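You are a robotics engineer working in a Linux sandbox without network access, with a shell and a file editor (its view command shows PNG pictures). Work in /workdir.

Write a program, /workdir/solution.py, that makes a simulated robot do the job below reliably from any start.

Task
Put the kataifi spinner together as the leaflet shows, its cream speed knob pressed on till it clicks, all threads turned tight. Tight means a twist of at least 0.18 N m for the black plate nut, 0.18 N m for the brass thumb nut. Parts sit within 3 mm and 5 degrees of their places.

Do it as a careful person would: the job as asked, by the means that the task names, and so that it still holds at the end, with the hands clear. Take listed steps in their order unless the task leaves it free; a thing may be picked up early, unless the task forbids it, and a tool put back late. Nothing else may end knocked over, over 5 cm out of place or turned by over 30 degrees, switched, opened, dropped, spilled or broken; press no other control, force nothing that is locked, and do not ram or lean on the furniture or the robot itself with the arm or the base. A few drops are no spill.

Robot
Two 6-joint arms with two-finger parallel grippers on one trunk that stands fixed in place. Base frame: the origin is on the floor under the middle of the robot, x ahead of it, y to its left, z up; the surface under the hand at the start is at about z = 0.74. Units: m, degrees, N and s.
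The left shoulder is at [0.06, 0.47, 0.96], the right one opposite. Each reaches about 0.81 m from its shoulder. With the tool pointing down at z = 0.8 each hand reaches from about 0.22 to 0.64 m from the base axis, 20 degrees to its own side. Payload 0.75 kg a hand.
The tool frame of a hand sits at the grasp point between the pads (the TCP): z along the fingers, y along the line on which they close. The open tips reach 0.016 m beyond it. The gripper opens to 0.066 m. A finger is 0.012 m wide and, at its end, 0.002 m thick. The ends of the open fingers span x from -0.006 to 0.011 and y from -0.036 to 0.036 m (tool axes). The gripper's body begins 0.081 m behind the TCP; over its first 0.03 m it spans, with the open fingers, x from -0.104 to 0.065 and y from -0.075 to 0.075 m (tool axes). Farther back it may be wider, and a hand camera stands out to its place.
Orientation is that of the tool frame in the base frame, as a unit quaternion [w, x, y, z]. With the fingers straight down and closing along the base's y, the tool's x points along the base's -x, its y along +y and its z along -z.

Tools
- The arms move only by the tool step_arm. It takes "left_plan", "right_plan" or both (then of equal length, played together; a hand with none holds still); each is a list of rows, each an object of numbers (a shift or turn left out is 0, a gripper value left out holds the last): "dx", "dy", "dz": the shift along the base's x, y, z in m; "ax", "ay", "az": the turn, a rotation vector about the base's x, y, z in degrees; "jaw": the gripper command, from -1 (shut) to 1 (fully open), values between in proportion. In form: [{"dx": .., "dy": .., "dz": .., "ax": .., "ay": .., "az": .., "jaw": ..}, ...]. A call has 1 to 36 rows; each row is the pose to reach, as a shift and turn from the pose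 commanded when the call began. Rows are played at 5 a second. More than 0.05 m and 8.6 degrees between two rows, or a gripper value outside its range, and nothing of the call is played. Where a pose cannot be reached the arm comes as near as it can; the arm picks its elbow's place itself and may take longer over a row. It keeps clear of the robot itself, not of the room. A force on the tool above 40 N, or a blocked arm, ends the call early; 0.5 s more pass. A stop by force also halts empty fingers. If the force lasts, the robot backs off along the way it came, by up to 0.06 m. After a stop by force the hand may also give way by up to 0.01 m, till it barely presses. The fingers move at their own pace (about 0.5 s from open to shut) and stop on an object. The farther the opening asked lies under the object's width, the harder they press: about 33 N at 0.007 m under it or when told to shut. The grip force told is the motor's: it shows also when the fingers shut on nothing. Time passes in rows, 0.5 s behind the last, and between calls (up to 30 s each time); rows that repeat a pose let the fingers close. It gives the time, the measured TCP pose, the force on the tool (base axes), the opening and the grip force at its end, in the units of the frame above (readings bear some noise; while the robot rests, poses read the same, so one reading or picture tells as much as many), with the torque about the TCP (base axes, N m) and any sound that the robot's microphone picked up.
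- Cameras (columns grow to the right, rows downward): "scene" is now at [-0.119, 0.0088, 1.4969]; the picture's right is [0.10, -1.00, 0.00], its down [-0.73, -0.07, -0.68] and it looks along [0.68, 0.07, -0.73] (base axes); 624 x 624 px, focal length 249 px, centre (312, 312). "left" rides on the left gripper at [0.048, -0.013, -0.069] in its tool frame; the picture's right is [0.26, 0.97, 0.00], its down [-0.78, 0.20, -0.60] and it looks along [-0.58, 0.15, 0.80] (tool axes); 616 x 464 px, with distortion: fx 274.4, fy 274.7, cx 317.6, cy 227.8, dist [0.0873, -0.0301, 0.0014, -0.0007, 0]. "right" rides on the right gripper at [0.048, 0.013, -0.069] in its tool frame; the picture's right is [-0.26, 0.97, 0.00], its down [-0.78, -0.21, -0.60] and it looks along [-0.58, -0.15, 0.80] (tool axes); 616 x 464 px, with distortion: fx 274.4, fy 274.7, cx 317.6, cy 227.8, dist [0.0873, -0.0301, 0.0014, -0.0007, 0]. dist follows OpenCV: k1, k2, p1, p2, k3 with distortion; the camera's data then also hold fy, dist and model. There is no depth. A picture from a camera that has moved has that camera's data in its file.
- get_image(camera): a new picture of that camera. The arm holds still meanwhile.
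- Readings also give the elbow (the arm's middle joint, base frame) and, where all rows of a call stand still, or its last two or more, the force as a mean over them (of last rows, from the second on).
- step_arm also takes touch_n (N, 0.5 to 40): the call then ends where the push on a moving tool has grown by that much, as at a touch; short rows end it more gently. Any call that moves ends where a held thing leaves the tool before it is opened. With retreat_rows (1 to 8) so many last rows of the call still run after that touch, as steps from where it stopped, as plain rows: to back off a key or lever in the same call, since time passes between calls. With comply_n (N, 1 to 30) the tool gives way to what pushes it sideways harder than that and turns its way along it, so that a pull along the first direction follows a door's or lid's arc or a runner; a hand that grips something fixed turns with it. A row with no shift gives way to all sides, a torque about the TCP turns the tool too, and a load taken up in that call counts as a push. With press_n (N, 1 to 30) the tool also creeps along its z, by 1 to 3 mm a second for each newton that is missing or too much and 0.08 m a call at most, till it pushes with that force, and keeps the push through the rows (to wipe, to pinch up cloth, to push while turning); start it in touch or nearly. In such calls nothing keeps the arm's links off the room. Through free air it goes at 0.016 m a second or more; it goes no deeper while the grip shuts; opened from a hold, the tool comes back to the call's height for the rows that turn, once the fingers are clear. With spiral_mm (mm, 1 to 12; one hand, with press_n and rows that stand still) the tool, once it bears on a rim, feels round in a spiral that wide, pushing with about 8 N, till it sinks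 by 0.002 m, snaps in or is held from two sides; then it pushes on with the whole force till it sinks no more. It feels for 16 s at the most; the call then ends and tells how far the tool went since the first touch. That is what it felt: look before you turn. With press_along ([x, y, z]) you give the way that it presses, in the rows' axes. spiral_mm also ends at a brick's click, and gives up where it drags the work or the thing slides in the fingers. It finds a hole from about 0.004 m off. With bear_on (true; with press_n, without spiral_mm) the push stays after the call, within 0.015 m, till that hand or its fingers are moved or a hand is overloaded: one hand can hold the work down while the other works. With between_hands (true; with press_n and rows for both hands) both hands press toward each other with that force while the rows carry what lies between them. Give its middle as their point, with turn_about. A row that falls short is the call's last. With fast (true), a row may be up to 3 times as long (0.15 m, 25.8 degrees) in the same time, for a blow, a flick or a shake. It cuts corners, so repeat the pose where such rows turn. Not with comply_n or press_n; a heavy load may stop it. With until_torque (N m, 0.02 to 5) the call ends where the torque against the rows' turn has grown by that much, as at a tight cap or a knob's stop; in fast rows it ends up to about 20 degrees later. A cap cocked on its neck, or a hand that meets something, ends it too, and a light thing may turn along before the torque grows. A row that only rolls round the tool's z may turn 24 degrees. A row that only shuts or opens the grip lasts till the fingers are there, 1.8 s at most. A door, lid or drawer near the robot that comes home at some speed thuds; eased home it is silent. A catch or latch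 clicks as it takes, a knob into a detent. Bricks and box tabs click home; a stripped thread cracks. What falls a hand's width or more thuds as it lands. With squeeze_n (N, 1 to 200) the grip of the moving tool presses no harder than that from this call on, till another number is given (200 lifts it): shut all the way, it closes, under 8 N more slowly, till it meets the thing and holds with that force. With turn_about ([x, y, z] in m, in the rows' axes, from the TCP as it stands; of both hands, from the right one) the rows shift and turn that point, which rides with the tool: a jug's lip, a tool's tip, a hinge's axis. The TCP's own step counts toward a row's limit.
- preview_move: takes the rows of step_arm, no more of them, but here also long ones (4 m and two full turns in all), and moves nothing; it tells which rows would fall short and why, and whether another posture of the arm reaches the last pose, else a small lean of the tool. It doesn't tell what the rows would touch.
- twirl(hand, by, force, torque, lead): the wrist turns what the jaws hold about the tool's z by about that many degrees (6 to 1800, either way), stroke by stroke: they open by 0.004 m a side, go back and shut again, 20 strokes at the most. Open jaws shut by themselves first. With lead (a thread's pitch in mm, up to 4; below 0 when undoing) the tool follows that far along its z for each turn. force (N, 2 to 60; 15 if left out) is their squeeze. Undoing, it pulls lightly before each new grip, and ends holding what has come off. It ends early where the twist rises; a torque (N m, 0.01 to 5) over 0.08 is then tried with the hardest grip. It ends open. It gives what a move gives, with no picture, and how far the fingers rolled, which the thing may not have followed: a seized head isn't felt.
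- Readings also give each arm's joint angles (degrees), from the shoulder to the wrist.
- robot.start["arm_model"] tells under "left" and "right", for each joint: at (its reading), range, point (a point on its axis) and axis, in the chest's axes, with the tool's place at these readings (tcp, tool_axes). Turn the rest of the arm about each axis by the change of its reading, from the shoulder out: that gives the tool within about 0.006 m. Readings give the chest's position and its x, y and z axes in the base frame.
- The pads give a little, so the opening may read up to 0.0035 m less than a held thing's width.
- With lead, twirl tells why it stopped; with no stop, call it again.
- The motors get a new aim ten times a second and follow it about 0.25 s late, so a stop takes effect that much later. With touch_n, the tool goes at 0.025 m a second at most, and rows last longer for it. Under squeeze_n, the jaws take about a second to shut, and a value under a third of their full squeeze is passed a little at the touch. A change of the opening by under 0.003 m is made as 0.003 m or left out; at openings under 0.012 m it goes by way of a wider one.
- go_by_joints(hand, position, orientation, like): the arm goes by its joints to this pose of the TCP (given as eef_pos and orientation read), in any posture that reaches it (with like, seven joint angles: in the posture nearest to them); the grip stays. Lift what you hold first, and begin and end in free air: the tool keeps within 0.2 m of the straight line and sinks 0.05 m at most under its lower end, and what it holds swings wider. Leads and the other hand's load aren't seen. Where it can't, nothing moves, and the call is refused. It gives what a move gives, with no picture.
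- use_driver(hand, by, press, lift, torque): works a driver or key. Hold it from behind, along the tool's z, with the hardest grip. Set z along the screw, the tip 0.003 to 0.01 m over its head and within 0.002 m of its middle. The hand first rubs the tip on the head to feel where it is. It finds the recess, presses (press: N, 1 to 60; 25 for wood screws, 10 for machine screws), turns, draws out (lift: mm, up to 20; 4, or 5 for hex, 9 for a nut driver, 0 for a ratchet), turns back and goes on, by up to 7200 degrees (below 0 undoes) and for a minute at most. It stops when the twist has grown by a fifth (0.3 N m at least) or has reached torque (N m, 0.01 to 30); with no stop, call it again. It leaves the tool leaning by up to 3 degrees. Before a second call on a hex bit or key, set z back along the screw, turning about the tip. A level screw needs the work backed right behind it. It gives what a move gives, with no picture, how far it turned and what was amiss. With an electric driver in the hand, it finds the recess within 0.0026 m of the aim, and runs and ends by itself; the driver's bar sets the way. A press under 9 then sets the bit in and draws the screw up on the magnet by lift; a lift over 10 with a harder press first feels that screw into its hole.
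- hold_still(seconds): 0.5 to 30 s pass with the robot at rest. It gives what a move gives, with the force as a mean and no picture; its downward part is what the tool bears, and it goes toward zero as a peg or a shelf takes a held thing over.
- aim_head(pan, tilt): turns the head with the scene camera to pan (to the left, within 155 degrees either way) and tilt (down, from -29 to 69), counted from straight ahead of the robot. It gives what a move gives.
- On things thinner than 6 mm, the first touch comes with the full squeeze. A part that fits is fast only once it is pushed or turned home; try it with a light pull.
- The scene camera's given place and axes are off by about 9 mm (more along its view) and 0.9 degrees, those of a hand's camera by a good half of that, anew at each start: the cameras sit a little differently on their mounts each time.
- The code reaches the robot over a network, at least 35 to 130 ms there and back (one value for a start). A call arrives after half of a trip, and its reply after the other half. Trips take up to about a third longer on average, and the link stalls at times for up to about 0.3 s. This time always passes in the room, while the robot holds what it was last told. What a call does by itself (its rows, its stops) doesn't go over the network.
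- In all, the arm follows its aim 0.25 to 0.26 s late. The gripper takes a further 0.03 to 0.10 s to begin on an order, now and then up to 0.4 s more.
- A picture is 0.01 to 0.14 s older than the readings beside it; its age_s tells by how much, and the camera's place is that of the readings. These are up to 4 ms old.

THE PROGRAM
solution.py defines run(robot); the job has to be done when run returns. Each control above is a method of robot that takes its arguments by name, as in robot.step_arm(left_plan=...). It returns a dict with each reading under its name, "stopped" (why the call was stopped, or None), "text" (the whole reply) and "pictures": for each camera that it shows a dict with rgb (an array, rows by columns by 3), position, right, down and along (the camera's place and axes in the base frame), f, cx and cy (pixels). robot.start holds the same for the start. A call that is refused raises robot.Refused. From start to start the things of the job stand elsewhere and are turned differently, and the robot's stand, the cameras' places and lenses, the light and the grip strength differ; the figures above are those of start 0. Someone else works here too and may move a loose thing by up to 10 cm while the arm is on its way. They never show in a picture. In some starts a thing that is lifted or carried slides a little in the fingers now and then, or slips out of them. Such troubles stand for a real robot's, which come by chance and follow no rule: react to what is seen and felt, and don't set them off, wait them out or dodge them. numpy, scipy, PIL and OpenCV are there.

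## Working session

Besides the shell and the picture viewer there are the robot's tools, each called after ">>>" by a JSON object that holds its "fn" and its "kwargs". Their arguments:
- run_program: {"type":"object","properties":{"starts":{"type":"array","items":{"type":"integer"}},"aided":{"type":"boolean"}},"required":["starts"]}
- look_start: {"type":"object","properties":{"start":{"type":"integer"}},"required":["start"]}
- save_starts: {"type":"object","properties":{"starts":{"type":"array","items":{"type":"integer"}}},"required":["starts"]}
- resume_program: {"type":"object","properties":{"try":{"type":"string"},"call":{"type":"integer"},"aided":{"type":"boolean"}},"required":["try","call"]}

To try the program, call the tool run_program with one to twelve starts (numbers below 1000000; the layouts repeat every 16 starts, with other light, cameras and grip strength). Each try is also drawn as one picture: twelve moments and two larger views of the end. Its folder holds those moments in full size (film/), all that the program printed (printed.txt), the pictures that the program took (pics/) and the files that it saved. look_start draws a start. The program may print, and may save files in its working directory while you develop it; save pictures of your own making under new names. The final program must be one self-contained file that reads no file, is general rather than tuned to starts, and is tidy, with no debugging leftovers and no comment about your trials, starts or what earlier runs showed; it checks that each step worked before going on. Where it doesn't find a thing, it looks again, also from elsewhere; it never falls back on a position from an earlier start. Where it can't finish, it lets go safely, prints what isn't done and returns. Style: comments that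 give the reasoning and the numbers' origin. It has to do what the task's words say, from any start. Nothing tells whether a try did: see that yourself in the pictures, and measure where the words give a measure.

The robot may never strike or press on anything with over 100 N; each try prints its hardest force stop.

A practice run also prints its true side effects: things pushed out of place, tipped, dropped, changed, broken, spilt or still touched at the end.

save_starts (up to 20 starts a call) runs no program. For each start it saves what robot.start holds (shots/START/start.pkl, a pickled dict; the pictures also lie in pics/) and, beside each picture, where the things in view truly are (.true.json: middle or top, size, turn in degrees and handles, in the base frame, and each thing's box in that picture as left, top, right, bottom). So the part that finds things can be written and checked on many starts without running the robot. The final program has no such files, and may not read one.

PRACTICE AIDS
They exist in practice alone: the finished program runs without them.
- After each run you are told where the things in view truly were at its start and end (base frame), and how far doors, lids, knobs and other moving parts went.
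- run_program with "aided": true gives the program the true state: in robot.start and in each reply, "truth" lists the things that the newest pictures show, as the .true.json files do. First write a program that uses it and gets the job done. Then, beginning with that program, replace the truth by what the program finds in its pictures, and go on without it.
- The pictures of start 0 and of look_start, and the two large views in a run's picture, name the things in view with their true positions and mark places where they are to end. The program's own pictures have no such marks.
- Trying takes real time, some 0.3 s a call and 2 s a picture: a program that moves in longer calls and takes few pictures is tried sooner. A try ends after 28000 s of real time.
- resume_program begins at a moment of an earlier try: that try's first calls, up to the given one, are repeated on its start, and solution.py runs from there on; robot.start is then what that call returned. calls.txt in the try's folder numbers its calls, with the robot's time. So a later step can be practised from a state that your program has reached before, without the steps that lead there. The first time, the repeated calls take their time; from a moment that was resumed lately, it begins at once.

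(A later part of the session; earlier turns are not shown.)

```bash
cd /workdir; ls; ls src dev; wc -l src/*.py
```

```text
dev
pics
runs
shots
solution.py
src
start0
v
dev:
S.py
armfit.py
basestat.py
boxcal.py
build.sh
bundle.py
cs.py
dbg.py
dev
drop.py
dropsum.sh
dry.py
e1.py
e2.py
e3.py
e4.py
e5.py
e6.py
e7.py
ed.py
eng0.py
final.py
fing.py
fingfit.py
kin0.py
lib0.py
lib1.py
mock.py
mounts.pkl
only.py
ov.py
planv.py
resume.py
rp.py
runs
sheet.py
shots
slip.py
stats.py
steps.py
strokes.py
t.py
t10.py
t11.py
t12.py
t13.py
t14.py
t2.py
t20.py
t21.py
t22.py
t23.py
t24.py
t25.py
t26.py
t27.py
t28.py
t29.py
t3.py
t30.py
t31.py
t32.py
t33.py
t34.py
t35.py
t36.py
t37.py
t38.py
t39.py
t4.py
t40.py
t5.py
t6.py
t7.py
t8.py
t9.py
v

src:
a_math.py
b_arm.py
c_shapes.py
d_vision.py
e_calib.py
f_parts.py
g_room.py
h_job.py
i_job.py
j_job.py
    94 src/a_math.py
   274 src/b_arm.py
   263 src/c_shapes.py
   251 src/d_vision.py
   143 src/e_calib.py
   246 src/f_parts.py
   292 src/g_room.py
   325 src/h_job.py
   468 src/i_job.py
   412 src/j_job.py
  2768 total
```

```bash
cd /workdir; cat src/h_job.py
```

```text
# ----------------------------------------------------------------------------
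# The hands at the bench: getting about, and keeping track of what lies where.
# ----------------------------------------------------------------------------

PARKED = np.array([15, -25, 115, 0, 85, 0])  # the left arm's joints; the right one's mirror them
MIRROR = np.array([-1, 1, 1, -1, 1, -1])
DECKS = {"base": BASE_TOP, "plate": 6, "rack": RACK_TOP, "bar": 10, "hopper": 14, "lid": 10}  # level tops, in mm
# A nozzle can also hang on the rack's edge, with its shank against the side.
RACK_RIM = [(x, y) for x in range(-114, 115, 3) for y in (-28.5, 28.5)]
RACK_RIM += [(x, y) for x in (-120, 120) for y in range(-24, 25, 3)]
STILL = [1.5, 1.5, 0.6], [0.1, 0.1, 0.5]  # mm and degrees by which views of the unmoved base differ
SHARP = 4  # the sharpness at which a nozzle is found surely: as from 0.5 m straight above


class Hand:
    def __init__(self, link, name):
        self.name, self.arm = name, Arm(link, name)
        self.eye = Eye(self.arm)
        self.parked = PARKED * (MIRROR if name == "right" else 1)
        self.held = self.in_hand = self.source = None  # a part, its pose in the tool, its last berth
        self.width = 0  # of what is held, in mm

    def hold(self, part):
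        self.held, self.arm.load = part, LOADS.get(part.kind, 0) if part else 0

    def skin(self):
        points = np.concatenate(gripper_skin(self.name, round(self.arm.opening, 3)))
        return np.r_[points, apply(self.in_hand, self.held.shape.skin)] if self.held else points


class Bench:
    def __init__(self, robot):
        self.link = Link(robot)
        self.hands = [Hand(self.link, name) for name in SIDE]
        self.rng = np.random.default_rng(0)
        self.base = None
        self.parts = []  # all that is known and not in a hand, the base and the rack too
        self.lost = []  # where parts were last known that have gone from there
        self.rack_home = None  # where the rack has to go back to, once it was taken up
        self.surveyed = False

    def obstacles(self, without=None):
        things = [(ROBOT, np.eye(4))]
        if self.surveyed:
            things.append((LEAFLET, self.leaflet))
        else:  # the leaflet stands somewhere close behind the base, and anything may lie anywhere
            place = pose(self.base.pose[:3, 3])
            things.append((leaflet_shape(300), pose(0.135 * X) @ place))
            things.append((Shape().block([-300, -800, 0], [300, 800, 160]), place))
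        return Obstacles(things + [(part.shape, part.pose) for part in self.parts if part is not without])

    def hiding(self, part):
        return [solid for other in self.parts if other is not part for solid in other.solids]

    def loose(self, kind):
        return [part for part in self.parts if part.kind == kind and not part.fitted]

    def travel(self, hand, goal):
        """Takes a hand through free air to these joints, the other hand out of its way."""
        for other in self.hands:
            if other is not hand and np.abs(other.arm.joints - other.parked)[:3].max() > 5:
                self.go(other, other.parked)
        self.go(hand, goal)

    def go(self, hand, goal):
        route = plan_route(hand.arm, goal, self.obstacles(), hand.skin(), self.rng)
        stopped = hand.arm.follow(route, 0.6 if hand.held else 1) or hand.arm.step(goal, learn=False)["stopped"]
        if stopped:
            raise Trouble(stopped)

    def look_from(self, hand, q, tools, costs):
        """A picture from the cheapest of these vantages that is clear; None if none is."""
        obstacles, points = self.obstacles(), hand.skin()
        for k in np.argsort(costs)[:200]:
            if obstacles.clearance(tools[k], points)[0] > 0.02:
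                self.travel(hand, q[k])
                return hand.eye.look()
        return None

    def calibrate(self):
        """Finds the base, and by it the cameras' and the arms' errors; returns the views."""
        pictures = self.link.robot.start["pictures"]
        scene = View(pictures["scene"])
        # The base stands crosswise, somewhere between the two arms.
        guess = inv(scene.camera) @ flat(0.5, 0, TABLE, -90)
        seen = scene.camera @ cover_teal(scene, guess, spread_of([100, 50, 1], [0.1, 0.1, 8]), self.rng)
        self.base = Part("base", flat(*seen[:2, 3], TABLE, yaw_of(seen)))
        self.parts = [self.base]
        first = [hand.eye.look(pictures[hand.name]) for hand in self.hands]
        for hand, view in zip(self.hands, first):
            hand.arm.set_opening(0.04)
            if not hand.eye.find_mount([view, hand.eye.look()]):
                raise Trouble(f"the {hand.name} camera does not show its fingers")
            hand.arm.set_opening(FULL_OPENING)
        self.calibration = Calibration([hand.eye for hand in self.hands])
        self.calibration.add_thing(self.base)
        views = []
        for hand in self.hands:
            taken, found = [], 0
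            while found < 6 and len(taken) < 10:
                q, tools = vantages(hand.eye, self.base.pose[:3, 3] + 0.05 * Z, (0.26, 0.33), (0, 15, 30, 45))
                costs = 0.35 * norm((q - (hand.arm.joints if taken else hand.parked)) * EFFORT)
                if taken:  # postures unlike the earlier ones tell the joints' errors apart
                    costs -= np.min([norm((q - t) * [2, 1.5, 1, 0.6, 1, 0.5]) for t in taken], 0)
                view = self.look_from(hand, q, tools, costs)
                if view is None:
                    break
                views.append(view)
                taken.append(hand.arm.joints)
                found += self.calibration.add_base_view(view, self.rng)
            if found < 3:
                raise Trouble("the base is not to be found")
            hand.eye.wood = wood_in(views[-len(taken):])
        self.calibration.refine(views, (8, 4), [BASE_BOX])
        self.calibration.refine(views, (3, 2))
        return views

    def scan(self, views, low, high, sharp=SHARP):
        """Adds pictures to views until they show this part of the table sharply."""
        cells = np.stack(np.meshgrid(*(np.arange(a, b, 0.02) for a, b in zip(low, high)), [TABLE + 0.01]), -1)
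        cells, solids = cells.reshape(-1, 3), self.hiding(None)
        cells = cells[~crosses(cells.mean(0) + 50 * Z, cells + 0.02 * Z, solids)]

        def missed(view, cells):
            return cells[(sharpness(view, cells) < sharp) | crosses(view.camera[:3, 3], cells, solids)]

        for view in views:
            cells = missed(view, cells)
        for hand in sorted(self.hands, key=lambda h: norm(h.arm.tool[:2, 3] - (low + high) / 2)):
            hand.arm.set_opening(FULL_OPENING)
            pattern = hand.eye.look()
            for _ in range(3 + sharp):
                near = cells[SIDE[hand.name] * cells[:, 1] > -0.06]
                if len(near) < 4:
                    break
                height = min(0.32, 0.7 / np.sqrt(sharp))
                targets = near[self.rng.permutation(len(near))[:8]]
                q, tools = map(np.concatenate, zip(*(vantages(hand.eye, t, [height], (0, 20)) for t in targets)))
                gains = np.array([(sharpness(pattern, near, T) > 1.1 * sharp).sum() for T in tools @ hand.eye.mount])
                if gains.max(initial=0) < 4:
                    break
                costs = 0.001 * norm((q - hand.arm.joints) * EFFORT) - gains / gains.max()
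                view = self.look_from(hand, q, tools, costs)
                if view is None:
                    break
                views.append(view)
                cells = missed(view, cells)

    def table(self):
        """The corners of the table's part that the arms reach."""
        middle = self.base.pose[:2, 3]
        return middle - [0.28, 0.58], middle + [0.2, 0.58]

    def missing(self, kind):
        return COUNTS.get(kind, 1) - sum(part.kind == kind for part in self.parts)

    def find(self, views, low, high):
        """Adds to the known parts those that are missing and show in these views."""
        for kind in RESTS:
            if kind == "thumb nut":  # before a nozzle's head is mistaken for one
                self.find_racked(views, [(x, 0) for x in RACK_HOLES])
            if self.missing(kind) > 0:
                self.parts += find_parts(kind, self.missing(kind), views, self.parts,
                                         low - 0.06, high + 0.06, fallen=self.surveyed)
        if self.missing("nozzle") > 0:
            self.find_racked(views, RACK_RIM)

    def decks(self):
        """The parts on which others can come to rest, each with the corners and the height of its level top."""
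        # The hopper's walls can be mistaken for steel parts, which are all used by the time that it is fitted.
        for under in [part for part in self.parts if part.kind in DECKS and (part.kind != "hopper" or part.fitted)]:
            skin = apply(under.pose, under.shape.skin)[:, :2]
            yield under, (skin.min(0) - 0.03, skin.max(0) + 0.03, under.pose[2, 3] + DECKS[under.kind] * MM)

    def find_fallen(self, views):
        """Adds the missing parts that have come to rest on top of others."""
        for under, deck in self.decks():
            for kind in RESTS:
                if self.missing(kind) > 0:
                    found = find_parts(kind, self.missing(kind), views, self.parts, *deck)
                    self.parts += [part for part in found if is_over(part, under)]

    def lose(self, part):
        dbg("   LOST", part.kind, part.middle)
        self.parts.remove(part)
        self.lost.append(part.middle[:2])

    def recheck(self, views):
        """Follows the loose parts that these views show well, and gives up those that are gone."""
        for part in [part for part in self.parts[1:] if not part.fitted]:
            # A worth of 2.5 is that of a full view from 0.4 m above.
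            fit = fit_part(part, views, self.hiding(part), 4, 4, least=2.5)
            if fit and fit.total >= 20 and fit.share < 0.25:
                dbg("   recheck", [v.index for v in views], part.kind, fit.share, fit.total)
                self.lose(part)
            elif fit and fit.share > 0.5:
                part.pose = levelled(fit.pose, part.pose)

    def sighting(self, parts, view, hiding):
        """A sighting of the base and of parts that are home on it, as one shape."""
        shape = Shape()
        for part in parts:
            shape.join(part.shape, flat(*np.array(part.berth.seat) * MM, yaw_of(inv(self.base.pose) @ part.pose))
                       if part.fitted else np.eye(4))
        hiding = list(hiding) + [solid for other in self.parts if other not in parts for solid in other.solids]
        return [(shape, view, view.camera, hiding)]

    def find_spinner(self, view, hiding):
        """Fits all that is built so far to a view, searching farther the worse it fits; None if it cannot tell."""
        base = self.base
        built = [part for part in self.parts if part.fast and part.kind in (*LONG, "plate", "sleeve")]
        sighting = self.sighting([base] + built, view, hiding)
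        fit = Fit(base.pose, resting_spread(base, *STILL), sighting, (8, 5, 3, 2))
        for enough, shifts in ((0.65, (-0.008, 0, 0.008)), (0.35, np.arange(-0.1, 0.11, 0.02))):
            if fit.total >= 30 and fit.share < enough:
                guesses = [pose([x, y, 0]) @ base.pose for x in shifts for y in shifts]
                spread = resting_spread(base, [12, 12, 0.6], [0.1, 0.1, 8])
                other = best_fit(guesses, spread, sighting, (20, 12, 6, 3, 2))
                dbg("      wider", round(fit.share, 2), fit.total, round(other.share, 2), other.total)
                if other.share > max(0.5, fit.share + 0.12) and other.count >= 30:
                    fit = other
        return fit if fit.total >= 30 and fit.share >= 0.35 else None

    def follow_base(self, view, hiding=()):
        """Takes note if the base has been shifted; returns its pose as this view has it."""
        base = self.base
        own = Fit(base.pose, resting_spread(base, *STILL), self.sighting([base], view, hiding), (8, 5, 3, 2))
        dbg("   base", view.index, round(own.share, 2), own.total, mmdeg(change(inv(base.pose) @ own.pose)))
        # Its own edges are the surest, but in the end the parts on it hide most of them.
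        fit = own if own.total >= 30 and own.share >= 0.55 else self.find_spinner(view, hiding)
        if fit is None:
            return base.pose
        seen = change(inv(base.pose) @ levelled(fit.pose, base.pose))
        # At the posts, good views scatter by up to 2 mm and others by 4; within that they are averaged.
        moved = norm(seen[:2]) + max(POSTS) * MM * abs(seen[5]) > (2 if fit is own and fit.share > 0.7 else 4) * MM
        dbg("   BASE MOVED", mmdeg(seen)) if moved else None
        before, base.pose = base.pose, base.pose @ nudge(seen * (1 if moved else 0.25))
        for part in [part for part in self.parts if part.fitted]:
            part.pose = base.pose @ inv(before) @ part.pose
        return fit.pose if fit is own else base.pose

    def find_racked(self, views, places):
        """Adds the nozzles that hang by their heads at these places on the rack."""
        for rack in self.loose("rack"):
            parts = [Part("nozzle", rack.pose @ pose(np.array([x, y, RACK_TOP - NOZZLE_NECK]) * MM)) for x, y in places]
            brass = np.array([colour_at(views, "brass", part.top - 3 * MM * Z, 6 * MM) for part in parts])
            for part in [parts[k] for k in np.argsort(-brass) if brass[k] > 0.4]:
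                if self.missing("nozzle") > 0 and not any(overlap(part, other) for other in self.loose("nozzle")):
                    fit = fit_part(part, views, self.hiding(part), 2)
                    dbg("   racked", part.middle, fit and (round(fit.share, 2), fit.total, mmdeg(change(inv(part.pose) @ fit.pose))))
                    if fit and fit.share > 0.4:
                        part.pose = levelled(fit.pose, part.pose)
                        self.parts.append(part)

    def survey(self):
        views = self.calibrate()
        self.scan(views, *self.table())
        self.find(views, *self.table())
        # The larger parts pin the calibration down at the sides of the table, too.
        for part in self.parts:
            if part.kind in ("rack", "plate", "bar", "hopper", "lid", "hub", "sleeve"):
                part.pose = flat(*part.pose[:2, 3], TABLE, yaw_of(part.pose))
                self.calibration.add_thing(part)
        self.calibration.refine(views, (6, 4, 3, 2, 2))
        # The base is the same both ways round but for the knob's shaft, in its steel washer.
        teal = [colour_at(views, "teal", apply(self.base.pose, np.array([k * SHAFT[0], k * SHAFT[1], 53]) * MM), 6 * MM)
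                for k in (1, -1)]
        if teal[0] > teal[1]:
            self.base.pose = self.base.pose @ spin(180 * Z)
        self.find_leaflet(views)
        self.note_clutter(views)
        self.surveyed = True

    def find_leaflet(self, views):
        """The leaflet's foot: the stretch of its width, behind the base, at which the wood ends."""
        x, y = self.base.pose[:2, 3]
        xs, ys = x + np.arange(0.11, 0.27, 0.005), y + np.arange(-0.37, 0.37, 0.005)
        wood = plan_view(views, "wood", xs, ys, TABLE)[0]
        cells = np.stack(np.meshgrid(xs, ys, [TABLE], indexing="ij"), -1)[:, :, 0]

        def contrast(T):
            behind, aside, _ = np.moveaxis(apply(inv(T), cells), -1, 0)
            outside, near = np.maximum(-behind, np.abs(aside) - LEAFLET_HALF * MM), behind < 0.04
            return wood[near & (outside > 0) & (outside < 0.015)].mean() - wood[near & (outside < 0)].mean()

        feet = [flat(x + a, y + b, TABLE, yaw) for a in np.arange(0.13, 0.22, 0.008)
                for b in np.arange(-0.12, 0.121, 0.01) for yaw in range(-9, 10, 3)]
        self.leaflet = pose(-0.01 * X) @ max(feet, key=contrast)  # with 10 mm to spare

    def note_clutter(self, views):
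        """Maps how far each cell of the table is from its edges and from things that are not the job's."""
        low, high = self.table()
        xs, ys = (np.arange(a, b, 0.01) for a, b in zip(low - 0.06, high + 0.08))
        wood, seen = plan_view(views, "wood", xs, ys, TABLE)
        self.cells = np.stack(np.meshgrid(xs, ys, [TABLE], indexing="ij"), -1)[:, :, 0]
        bare = (wood * seen > 0.5) & (self.cells[..., 0] > low[0])
        for part in self.parts:  # seen aslant, a part hides the table out to half its height
            skin = apply(part.pose, part.shape.skin)
            N, d = hull(skin[:, :2])
            bare |= (self.cells[..., :2] @ N.T - d).max(-1) < 0.015 + 0.5 * np.ptp(skin[:, 2])
        bare[[0, 1, -1]], bare[:, [0, -1]] = False, False
        self.room = 0.01 * cv2.distanceTransform(bare.astype(np.uint8), cv2.DIST_L2, 3)

    def room_around(self, poses, points):
        """For each pose, the least of that room at the points that it carries."""
        carried = points @ poses[:, :3, :3].transpose(0, 2, 1) + poses[:, None, :3, 3]
        index = ((carried - self.cells[0, 0]) / 0.01).round()
        i, j = (np.clip(index[..., k], 0, n - 1).astype(int) for k, n in enumerate(self.room.shape))
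        return self.room[i, j].min(1)

    def clear_spots(self, part, yaws, margin):
        """Poses on the bare table at which a part keeps margin from all the others."""
        rest = RESTS[part.kind][0][2]
        cells = self.cells[::2, ::2].reshape(-1, 3)
        poses = np.array([flat(*cell, yaw) @ rest for cell in cells for yaw in yaws])
        skin = part.shape.skin[apply(rest, part.shape.skin)[:, 2] < 0.007]
        poses = poses[self.room_around(poses, skin) > min(margin + 0.005, 0.025)]
        if not len(poses):
            return poses
        others = self.obstacles(without=part)
        if self.rack_home is not None:
            others.groups += Obstacles([(SHAPES["rack"], self.rack_home)]).groups
        return poses[others.clearance(raised(poses, 5 * MM), skin, margin, table=False) >= margin]
```

```bash
cd /workdir; cat src/i_job.py
```

```text
# ----------------------------------------------------------------------------
# Taking a part from one place to another
# ----------------------------------------------------------------------------

PICK_PLAYS = (16, 8, 4)  # mm by which the jaws are wider than a part: as a rule, and in tight room
PLACE_PLAYS = (8, 5)
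PADS = pose([0.0028, 0, 0.009])  # about where the pads bear on a part
NEAR = 0.035  # the room that a finger needs beside a part, with a tall neighbour
HOME = 2.2 * MM  # the 3 mm asked, less what a measurement may be off
Plan = collections.namedtuple("Plan", "cost place grip width opening", defaults=(None,) * 4)


def gripping(arm, width):
    """Whether the shut jaws stand at this width; the pads give by up to 3.5 mm."""
    return -4 < arm.opening / MM - width < 1.5


def ends(part):
    """The points of a long part's underside by which it has to be guided; of a round one, the middle."""
    return np.outer([-0.45, 0.45], X) * np.ptp(part.shape.skin[:, 0]) * (HOLDS[part.kind][2] == 180)


class Mover(Bench):
    failures = 0  # in the present step

    def on_base(self, x, y, z):
        return self.base.pose @ pose(np.array([x, y, z]) * MM)

    def nearest_hand(self, part):
        return min(self.hands, key=lambda hand: norm(hand.arm.tool[:3, 3] - part.middle))

    def resting(self, part):
        """The berth from which a part is taken: it has to rise off any peg, and above its neighbours."""
        if part.berth is not None and not part.fallen:
            return Berth(part.kind, part.pose, max(part.berth.entry - (part.pose - part.berth.pose)[2, 3], 0))
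        if part.kind == "nozzle" and part.pose[2, 2] > 0.7:
            return Berth(part.kind, part.pose, NOZZLE_NECK * MM)
        return Berth(part.kind, part.pose, 0, 0.018 + min(np.ptp(apply(part.pose, part.shape.skin)[:, 2]), 0.03))

    def plan(self, hand, part, source, targets, limit=np.inf):
        """The best grip for taking part from source to one of the targets."""
        poses, costs, widths = grips(part.kind, targets[0].how)
        # After a failure, chance has a say, so that the same is not tried over and over.
        costs = costs + min(self.failures, 3) * np.random.default_rng(self.failures).random(len(costs))
        around = self.obstacles(without=part)
        with_part = self.obstacles(without=part)
        with_part.groups += Obstacles([(part.shape, source.pose)]).groups
        pick = Reach(hand, [source], poses, widths, with_part, PICK_PLAYS)
        if not pick.cost.min() < limit:
            return Plan(np.inf)
        cost, k, places = cheapest([pick, Reach(hand, targets, poses, widths, around, PLACE_PLAYS)], costs, limit)
        if k is None:
            return Plan(cost)
        return Plan(cost, pick.places[places[0]], poses[k], widths[k], pick.opening[places[0], k])

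    def look_at(self, hand, part, slant):
        """A picture of a part from close by, about slant degrees off the vertical."""
        if hand.arm.opening < 0.06 and self.is_clear(hand):  # open fingers hide less
            hand.arm.set_opening(FULL_OPENING)
        size = np.ptp(part.shape.skin, axis=0).max()
        q, tools = vantages(hand.eye, part.middle, [0.14 + 0.35 * size, 0.18 + 0.35 * size], (0, 12, 24, 36, 48))
        cameras = (tools @ hand.eye.mount)[:, :3, 3]
        offset = cameras - part.middle
        costs = 300 * norm(offset) + 80 * np.abs(norm(unit(offset)[:, :2]) - np.sin(np.radians(slant)))
        costs += 0.15 * norm((q - hand.arm.joints) * EFFORT) + 5 * strain(q)
        costs += 10 * self.failures * self.rng.random(len(q))
        others = [other for other in self.parts if other is not part and not overlap(part, other)]
        costs += 50 * crosses(part.middle, cameras, [solid for other in others for solid in other.solids])
        view = self.look_from(hand, q, tools, costs)
        if view is None:
            raise Trouble(f"cannot get a look at the {part.kind}")
        return view

    def find_base(self, hand):
        """Looks at the base itself, of which a view of a part on it may show too little to tell a shift."""
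        self.follow_base(self.look_at(hand, self.base, 25))

    def is_clear(self, hand):
        """Whether the jaws can open all the way where they are."""
        fingers = np.concatenate([gripper_skin(hand.name, opening)[0] for opening in (0.02, 0.04, FULL_OPENING)])
        return self.obstacles().clearance(hand.arm.tool, fingers)[0] > 5 * MM

    def inspect(self, hand, part):
        """Notes exactly where a part lies, and whether its neighbours are still where they were."""
        view = self.look_at(hand, part, 0)
        self.confirm(part, view, 5)
        if part.kind in CAPS and abs(part.pose[2, 2]) > 0.9 and shows_bore(part, view) != part.fallen:
            part.pose = part.pose @ pose(2 * part.shape.middle) @ spin(180 * Y)
            raise Trouble(f"the {part.kind} is the other way up")
        if HOLDS[part.kind][2] == 90 and not part.fallen:
            part.pose = part.pose @ spin((square_turn(part, view) - yaw_of(part.pose)) * Z)
            self.confirm(part, view, 1)
        self.recheck([view])
        if self.lost:
            raise Trouble(f"something near the {part.kind} has been moved")

    def examine(self, part, least):
        """Finds out from close by how a part lies that may have fallen; gives it up unless least of its edges fit."""
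        hand, views = self.nearest_hand(part), []
        with contextlib.suppress(Trouble):
            for slant in (0, 35):
                views.append(self.look_at(hand, part, slant))
        fit = fit_anyhow(part, views, self.hiding(part)) if views else None
        dbg("   EXAMINE", part.kind, [v.index for v in views], fit and (round(fit.share, 2), fit.count, "tilt", round(angle(fit.pose[:3, 2], Z)), apply(inv(self.base.pose) @ fit.pose, part.shape.middle) / MM), truth(part), note=fit and (views[-1].index, part.kind, inv(views[-1].tool) @ part.pose, inv(views[-1].tool) @ fit.pose))
        if fit and fit.share > 0.5:
            part.pose = fit.pose
        twins = [other for other in self.parts if other.kind == part.kind and other is not part]
        if fit is None or fit.share < least or any(norm(part.middle - twin.middle) < 7 * MM for twin in twins):
            self.parts.remove(part)

    def follow_hunches(self, views):
        """A part that leans on something fits no pose of rest, so stray patches of its colour get a closer look."""
        hunches = {kind: [(score, part) for under, deck in self.decks()
                          for score, part in suggestions(kind, views, *deck, True) if is_over(part, under)
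                          and not any(overlap(part, other) for other in self.parts[1:] if other is not under)]
                   for kind in RESTS if self.missing(kind) > 0}
        for view in views:
            view.block(placed(self.obstacles().solids, inv(view.camera)))
        for kind, found in hunches.items():
            for floor in (0, 0.02, 0.05):
                found += suggestions(kind, views, *self.table(), TABLE + floor, True)
            # The nearer to where it was lost, the likelier: 0.1 m counts as a fifth of a full match.
            found.sort(key=lambda pair: 2 * min((norm(pair[1].middle[:2] - p) for p in self.lost), default=0) - pair[0])
            tried = []
            for score, part in found:
                if self.missing(kind) > 0 and len(tried) < 4 and all(norm(part.middle - p) > 0.04 for p in tried):
                    dbg("   hunch", kind, round(score, 2), part.middle)
                    tried.append(part.middle)
                    self.parts.append(part)
                    self.examine(part, 0.6)

    def search(self, everywhere=False):
        """Looks for what is missing: around where it was, and if need be all over, at last from nearer."""
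        low, high = self.table()
        areas = [(np.clip(p - 0.14, low, high - 0.1), np.clip(p + 0.14, low + 0.1, high), 2 * SHARP) for p in self.lost]
        seen = []
        for low, high, sharp in areas + [(low, high, SHARP)] + [(low, high, 2 * SHARP)] * everywhere:
            if any(self.missing(kind) > 0 for kind in RESTS):
                dbg("search", [kind for kind in RESTS if self.missing(kind) > 0], low, high, sharp)
                views = []
                self.scan(views, low, high, sharp)
                if views:
                    self.recheck(views)
                    known = len(self.parts)
                    self.find(views, low, high)
                    self.find_fallen(views)
                    for part in self.parts[known:]:
                        if part.kind != "rack" and (part.kind != "nozzle" or part.pose[2, 2] < 0.7):
                            self.examine(part, 0.3)
                seen += views
        if seen and any(self.missing(kind) > 0 for kind in RESTS):
            self.follow_hunches(seen)
        self.lost = []

    def confirm(self, part, view, shift):
        """Corrects a part's pose by one view, or gives the part up."""
        fit = fit_part(part, [view], self.hiding(part), shift, 3)
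        dbg("   confirm", view.index, fit and (round(fit.share, 2), fit.count, mmdeg(change(inv(part.pose) @ fit.pose))))
        if fit is None or fit.total < 12:
            return
        if fit.share >= 0.35:
            part.pose = levelled(fit.pose, part.pose)
            return
        # It may have rolled or slid a little way when it was let go, or have come to lean on something.
        shifts = np.linspace(-0.014, 0.014, 5)
        guesses = [pose([x, y, 0]) @ part.pose for x in shifts for y in shifts]
        sighting = [(part.shape, view, view.camera, self.hiding(part))]
        fit = best_fit(guesses, resting_spread(part, [4, 4, 2], [2, 2, 6]), sighting, (12, 7, 4, 2))
        dbg("   farther", round(fit.share, 2), fit.count, mmdeg(change(inv(part.pose) @ fit.pose)))
        part.pose = fit.pose
        mistaken = any(overlap(part, twin) for twin in self.loose(part.kind) if twin is not part)
        if fit.share < 0.55 or fit.count < 12 or mistaken:
            self.lose(part)
        raise Trouble(f"the {part.kind} is not where it was")

    def pick(self, hand, part, targets):
        arm = hand.arm
        self.inspect(hand, part)
        source = self.resting(part)
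        _, place, grip, width, opening = self.plan(hand, part, source, targets)
        if grip is None:
            raise Trouble(f"no grip for the {part.kind}")
        part.pose, tool = place, place @ grip
        dbg("pick", part.kind, hand.name, round(_, 1), "lean", round(angle(tool[:3, 2], -Z)), "cam low" if tool[2, 0] < 0 else "cam high", arm.inverse(tool).round(), round(opening / MM))
        arm.set_opening(opening)
        self.travel(hand, arm.inverse(raised(standoff(tool), source.rise)))
        self.confirm(part, hand.eye.look(), 2)
        tool = part.pose @ grip
        arm.descend(standoff(tool), np.clip((opening - width * MM) / 3, 1.2 * MM, 2.5 * MM))
        if not np.allclose(standoff(tool), tool):
            arm.slide(tool, 0.1)
        arm.set_opening(0)
        dbg("   closed", arm.opening, arm.reading("grip_force"), mmdeg(change(inv(tool) @ arm.tool)))
        if not gripping(arm, width):
            self.lose(part)
            raise Trouble(f"the {part.kind} did not come between the fingers")
        self.parts.remove(part)
        if part.kind == "rack" and self.rack_home is None:
            self.rack_home = part.pose
        part.berth = None
        hand.hold(part)
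        hand.in_hand, hand.source, hand.width = inv(arm.tool) @ part.pose, source, width
        hand.in_hand[1, 3] -= (hand.in_hand @ grip @ PADS)[1, 3]  # the jaws centre it
        arm.slide(raised(arm.tool, source.rise), 0.35)
        self.see_in_hand(hand)

    def see_in_hand(self, hand):
        """Measures how the part sits. The pads fix all but a slide between them and a pivot about them."""
        part, held = hand.held, hand.in_hand
        if not gripping(hand.arm, hand.width):
            raise Trouble(f"the {part.kind} has slipped")
        view = hand.eye.look()
        carry = carry_over(inv(held) @ PADS)
        # A round part can also roll between the pads, which shows if it has a square hole.
        roll = spread_of(0, [0, 0, 3 * (HOLDS[part.kind][2] == 90)])
        tight, loose = (carry @ spread_of([s, 0.3, s], [0.5, s, 0.5]) @ carry.T + roll for s in (0.8, 2))
        search = [(part.shape, view, hand.eye.mount, placed(self.base.solids, inv(view.tool)))], (12, 8, 5, 3, 2)
        long = HOLDS[part.kind][2] >= 180

        def worth(fit):
            # Parts slide downward. On a small one, a shift sideways is mostly a misjudged
            # distance from the camera, so each millimetre of it has to win an edge point.
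            shift = view.tool[:3, :3] @ (apply(fit.pose @ inv(held), PADS[:3, 3]) - PADS[:3, 3])
            return fit.worth - (0 if long else 3 * norm(shift[:2]) / MM)

        fit = Fit(held, tight, *search)
        slides = [np.zeros(6)]
        if fit.share < 0.6:  # it may have slid farther than the first search reaches
            slides += list(self.rng.normal(0, [5 * MM, 0, 5 * MM, 0, np.radians(6), 0], (24, 6)))
        other = max((Fit(PADS @ nudge(x) @ inv(PADS) @ held, loose, *search) for x in slides), key=worth)
        if other.share < 0.45:  # or swung round; but so wide a search always finds some edges, so it has to find many
            swung = best_fit([PADS @ spin(a * Y) @ inv(PADS) @ held for a in range(-100, 101, 10)], loose, *search)
            other = swung if swung.share > 0.65 and swung.count >= 14 else other
        if long and abs(held[1, 0]) < 0.5:
            other = best_fit(lengthwise(other.pose), loose, *search)
        if worth(other) > worth(fit) + CHANCE:
            fit = other
        dbg("   in hand", view.index, round(fit.share, 2), fit.count, mmdeg(np.linalg.solve(carry, change(inv(held) @ fit.pose))), note=(view.index, part.kind, held, fit.pose))
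        if fit.share > 0.3:
            hand.in_hand = fit.pose
        return view

    def carry(self, hand, targets):
        """Takes what the hand holds to above the best of the targets; returns the pose to put it in."""
        for slack in (0, 4, 8):  # for a part that sits otherwise in the fingers than planned
            reach = Reach(hand, targets, inv(hand.in_hand)[None], [hand.width], self.obstacles(), PLACE_PLAYS, slack)
            _, k, places = cheapest([reach], np.zeros(1))
            if k is not None:
                break
        else:
            raise Trouble(f"cannot take the {hand.held.kind} to its place")
        i = places[0]
        self.travel(hand, hand.arm.inverse(raised(reach.tools[i, 0], reach.berths[i].rise)))
        return reach.berths[i], reach.places[i], reach.opening[i, 0]

    def lower(self, hand, berth, place, spiral):
        """Lowers what the hand holds till it bears; tells how high its middle and its ends stay."""
        arm, part = hand.arm, hand.held
        holes = ends(part)

        def heights():
            dbg("      at", mmdeg(change(inv(place) @ arm.tool @ hand.in_hand)), arm.reading("force"))
            return (apply(arm.tool @ hand.in_hand, holes) - apply(place, holes))[:, 2]

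        above = raised(place, berth.entry + 2.5 * MM) @ inv(hand.in_hand)
        # Pegs and holes have about 1.5 mm of play and chamfer between them.
        arm.descend(above, 0.9 * MM if berth.entry else 3 * MM, apply(hand.in_hand, holes))
        dbg(snap="over " + part.kind)
        # A press sets off with a lurch sideways, so the peg is entered in the same steady way first.
        for depth in (2.5 * MM, 5.5 * MM) if berth.entry > berth.proud + 3 * MM else ():
            arm.slide(raised(above, -depth), learn=False)
        left, stuck = heights().mean(), 0
        # The heights are good to 2 mm, and feeling round with a part that is home would drag the base along.
        while left > berth.proud + (3.5 if stuck else 1.5) * MM and stuck < (2 if berth.entry else 1):
            arm.press(5, spiral_mm=spiral) if stuck else arm.press(3, left - berth.proud)
            before, left = left, heights().mean()
            # A plain press goes 80 mm at most; if it went less, the part is bearing on something.
            stuck = 0 if before - left > (2 * MM if stuck else 0.07) else stuck + 1
        self.see_in_hand(hand)
        return heights()

    def put(self, hand, targets):
        """Puts what the hand holds on the best of the targets, and lets go."""
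        arm, part, base = hand.arm, hand.held, self.base.pose
        for attempt in range(4):
            planned = hand.in_hand
            berth, place, opening = self.carry(hand, targets)
            view = self.see_in_hand(hand)
            slid = change(inv(planned) @ hand.in_hand)
            if norm(slid[:3]) > 5 * MM or np.degrees(norm(slid[3:])) > 6:  # more than the plan leaves room for
                continue
            if berth.seat:
                self.follow_base(view, placed(part.shape.solids, view.tool @ hand.in_hand))
                place = self.base.pose @ inv(base) @ place
            left = self.lower(hand, berth, place, 3 + attempt)
            # Once it is well on its pegs it is let go, for a part that wedges in the fingers then slides home.
            if left.max() < max(berth.proud + 4 * MM, berth.entry - 8 * MM if berth.entry else 6 * MM):
                break
            arm.slide(raised(arm.tool, max(berth.rise - left.min(), 0)))
        else:
            raise Trouble(f"the {part.kind} does not go into its place")
        twist = yaw_of(inv(place) @ arm.tool @ hand.in_hand)
        if HOLDS[part.kind][2] == 90 and berth.seat and 2 < abs(twist) < 8:  # a square hole has 5 degrees of play
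            dbg("   untwist", twist)
            arm.slide(place @ spin(-twist * Z) @ inv(place) @ arm.tool)
            arm.press(3)
        part.pose = raised(place, berth.proud) if berth.entry else levelled(arm.tool @ hand.in_hand, place)
        part.berth = berth
        arm.set_opening(opening)
        hand.hold(None)
        self.parts.append(part)
        if berth.how == "fallen" and part.kind in LONG:  # it leans on a finger, and topples as that is drawn out
            self.lose(part)
            arm.slide(standoff(arm.tool), 0.1)
        arm.slide(raised(arm.tool, max(berth.rise - left.min(), 0.02)), 0.5)

    def is_down(self, hand, part, most):
        """Whether a part stands on its seat, nowhere higher than most; gives it up if it is not near it."""
        yaw, found = yaw_of(inv(self.base.pose) @ part.pose), []
        for slant in (36, 22, 48):  # bad news is checked from elsewhere
            if slant == 22 and not found:
                self.find_base(hand)
            view = self.look_at(hand, part, slant)
            seat = self.follow_base(view) @ flat(*np.array(part.berth.seat) * MM, yaw)
            sighting = [(part.shape, view, view.camera, self.hiding(part))]
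            details = resting_spread(part, [0.6, 0.6, 4], 1.5), sighting, (8, 5, 3, 2)
            fit = max((Fit(raised(seat, height), *details) for height in np.arange(0, part.berth.entry + 0.003, 0.006)),
                      key=lambda fit: fit.share)
            if HOLDS[part.kind][2] == 180:
                fit = best_fit(lengthwise(fit.pose), *details)
            off = inv(seat) @ fit.pose
            dbg("   SEAT", part.kind, view.index, round(fit.share, 2), fit.count, mmdeg(change(off)), truth(part), note=(view.index, part.kind, inv(view.tool) @ seat, inv(view.tool) @ fit.pose))
            if fit.share > 0.35 and (norm(off[:2, 3]) < 3 * MM or part.kind == "lid"):  # all else is on pegs
                found.append(change(off))
                off = nudge(np.median(found, 0))
                # Its ends are measured a millimetre less well than its middle.
                height = max(off[2, 3], apply(off, ends(part))[:, 2].max() - 1 * MM)
                seated = norm(off[:2, 3]) < 2.7 * MM and height < most and angle(off[:3, 2], Z) < 4
                on_pegs = flat(0, 0, max(off[2, 3], 0)) if seated or part.kind != "lid" else off
                part.pose = self.on_base(*part.berth.seat) @ spin(yaw * Z) @ on_pegs
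                if seated:
                    return True
        if not found:
            self.lose(part)
            raise Trouble(f"the {part.kind} is not on its seat")
        return False

    def withdraw(self, hand):
        """Takes a hand straight up until it is clear, or as far as it can go."""
        tools = np.array([raised(hand.arm.tool, height) for height in np.arange(0, 0.14, 0.01)])
        tools = tools[:np.argmin(np.r_[within_limits(hand.arm.inverse(tools), -8), False])]
        if len(tools) > 1:
            k = np.argmax(np.r_[self.obstacles().clearance(tools[:-1], hand.skin()) > 0.015, True])
            if k or not hand.held:
                hand.arm.slide(tools[max(k, 1)])

    def let_go(self, hand):
        """The last resort for a part that can be taken nowhere: lowers it until it bears, and opens."""
        arm = hand.arm
        for _ in range(5):
            height = arm.tool[2, 3]
            arm.press(3, 0.08)
            if height - arm.tool[2, 3] < 0.06:
                break
        arm.set_opening(min(arm.opening + 8 * MM, FULL_OPENING))

    def recover(self):
        """After a failure: gets both hands clear and empty, and notes a part that has slipped out."""
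        for hand in self.hands:
            arm = hand.arm
            if hand.held and hand.source is None:
                self.let_go(hand)
            if hand.held and not gripping(arm, hand.width):
                dbg("   SLIPPED", hand.held.kind, arm.opening, arm.tool[:3, 3])
                self.lost.append(arm.tool[:2, 3])
                hand.hold(None)
            if not hand.held and arm.reading("grip_force") > 5:
                arm.set_opening(min(arm.opening + 8 * MM, FULL_OPENING))
            if np.abs(arm.joints - hand.parked)[:3].max() > 5:
                self.withdraw(hand)
            if hand.held:
                part, source, hand.source = hand.held, hand.source, None
                self.see_in_hand(hand)
                spots = self.clear_spots(part, range(0, 360, 30), 0.03)
                spots = spots[np.argsort(norm(spots[:, :3, 3] - arm.tool[:3, 3]))[:60]]
                self.put(hand, [source] + [Berth(part.kind, T) for T in spots])
                self.find_base(hand)

    def off_the_wall(self, part):
        """The shift that gives a finger room between a part on the table and the base."""
        wall = Obstacles([(BASE_BOX, self.base.pose)])
        ways = np.array([X, Y, -X, -Y]) @ self.base.pose[:3, :3].T
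        gaps = wall.clearance([pose(0.01 * way) @ part.pose for way in ways], part.shape.skin, 0.1, False) - 0.01
        needed = gaps.max() < NEAR - 5 * MM and part.middle[2] < TABLE + 0.04
        return needed * np.clip(NEAR - gaps.max(), 0.012, 0.03) * ways[gaps.argmax()]

    def pushes(self, part):
        """Shifts that would give a part more room, the best first. Small parts in its way are pushed along."""
        skin, wall, others = part.shape.skin, Obstacles([(BASE_BOX, self.base.pose)]), self.obstacles(without=part)
        firm = Obstacles([(other.shape, other.pose) for other in self.parts
                          if other is not part and (other.fitted or other.kind in (*LONG, "base", "rack", "plate"))])
        yaws = yaw_of(self.base.pose) + np.arange(0, 360, 45)
        if part.kind in LONG:
            yaws = yaw_of(part.pose) + np.array([90, 270])
        found = []
        for yaw in yaws:
            shifts = np.outer(np.arange(4, 35, 3) * MM, turn(yaw * Z) @ X)
            poses = np.array([pose(shift + 2 * MM * Z) @ part.pose for shift in shifts])
            free = (firm.clearance(poses, skin, table=False) > 1 * MM) & (self.room_around(poses, skin) > 0.01)
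            # Room beside the base counts most, for the base cannot be taken out of the way.
            worth = 2 * wall.clearance(poses, skin, NEAR + 5 * MM, False)
            worth += others.clearance(poses, skin, NEAR, False).clip(0) + 0.002 * self.failures * self.rng.random()
            found += sorted(zip(worth, shifts[np.logical_and.accumulate(free)]), key=lambda pair: pair[0])[-1:]
        return [shift for _, shift in sorted(found, key=lambda pair: -pair[0])]

    def pusher(self, part, shift):
        """A hand and the pose in which its shut fingers stand behind a part to push it by shift, or None."""
        away, others, own = unit(shift), self.obstacles(without=part), Obstacles([(part.shape, part.pose)])
        # The hand leans the way that it pushes, so that the fingers' thick roots stay clear of what is behind them.
        azimuth, sideways = np.degrees(np.arctan2(away[1], away[0])), np.cross(Z, away)
        turns = np.array([spin((azimuth + a) * Z) @ spin(lean * Y) @ spin((roll - a) * Z) @ pose(R=DOWN)
                          for a in (-45, 0, 45) for lean in (5, 15, 22, 30) for roll in range(0, 360, 45)])
        tips = gripper_skin("left", 0)[0]
        turns[:, :2, 3] = part.middle[:2] - 0.016 * turns[:, :2, 2]
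        turns[:, 2, 3] = part.middle[2] - 2.5 * MM - (turns[:, 2, :3] @ tips.T).min(1)
        # A long part that lies along a wall can still be swung out by an end that juts past it.
        asides = [0, -8, 8, -16, 16] + [-85, 85, -115, 115, -140, 140] * (part.kind in LONG)
        tools, costs = [], []
        for back, aside in ((back, aside) for back in np.arange(4, 42, 1.5) for aside in asides):
            some = pose((aside * sideways - back * away) * MM) @ turns
            # The tips may graze the part as they come down behind it, and they must meet it as they push.
            gaps = np.minimum(others.clearance(some, tips, 0.004, False),
                              own.clearance(some, tips, 0.004, False) + 1.5 * MM)
            meets = own.clearance(pose(6 * MM * away) @ some, tips, 0.004, False) < -1 * MM
            tools.append(some[(gaps > MM) & meets])
            costs.append(8 * ramp(gaps, 0.004, 0.001)[(gaps > MM) & meets] + abs(aside) / 8)
        tools, costs = np.concatenate(tools), np.concatenate(costs)
        if not len(tools):
            return None
        stages = np.array([raised(tools, 0.06), tools, pose(shift) @ tools])
        costs = np.array([costs + strain(hand.arm.inverse(stages)).max(0) for hand in self.hands])
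        costs += min(self.failures, 3) * self.rng.random(costs.shape)
        for k in np.argsort(costs, None)[:np.isfinite(costs).sum()]:
            hand, tool = self.hands[k // len(tools)], tools[k % len(tools)]
            way_down = [raised(tool, height) for height in (0, 0.01, 0.02, 0.04, 0.06)]
            if (others.clearance(way_down, tips, table=False).min() > MM
                    and others.clearance(way_down + [pose(shift) @ tool], gripper_skin(hand.name, 0)[1]).min() > 0.008):
                return hand, tool
        return None

    def shove(self, part):
        """Pushes a part that the fingers cannot get round to where it has more room."""
        self.inspect(self.nearest_hand(part), part)
        for shift in self.pushes(part):
            shift = shift + 3 * MM * unit(shift)  # the gap behind it, and the arm's lag
            if found := self.pusher(part, shift):
                hand, tool = found
                dbg("shove", part.kind, hand.name, round(norm(shift), 3), (shift / MM).round(), hand.arm.inverse(tool).round(), (apply(inv(part.pose), apply(tool, 0.016 * Z)) / MM).round(1))
                hand.arm.set_opening(0)
                self.travel(hand, hand.arm.inverse(raised(tool, 0.06)))
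                hand.arm.descend(tool, 1.2 * MM)
                self.lose(part)
                hand.arm.slide(pose(shift) @ tool, 0.1)
                hand.arm.slide(raised(hand.arm.tool, 0.06))
                return
        raise Trouble(f"cannot get at the {part.kind}")
```

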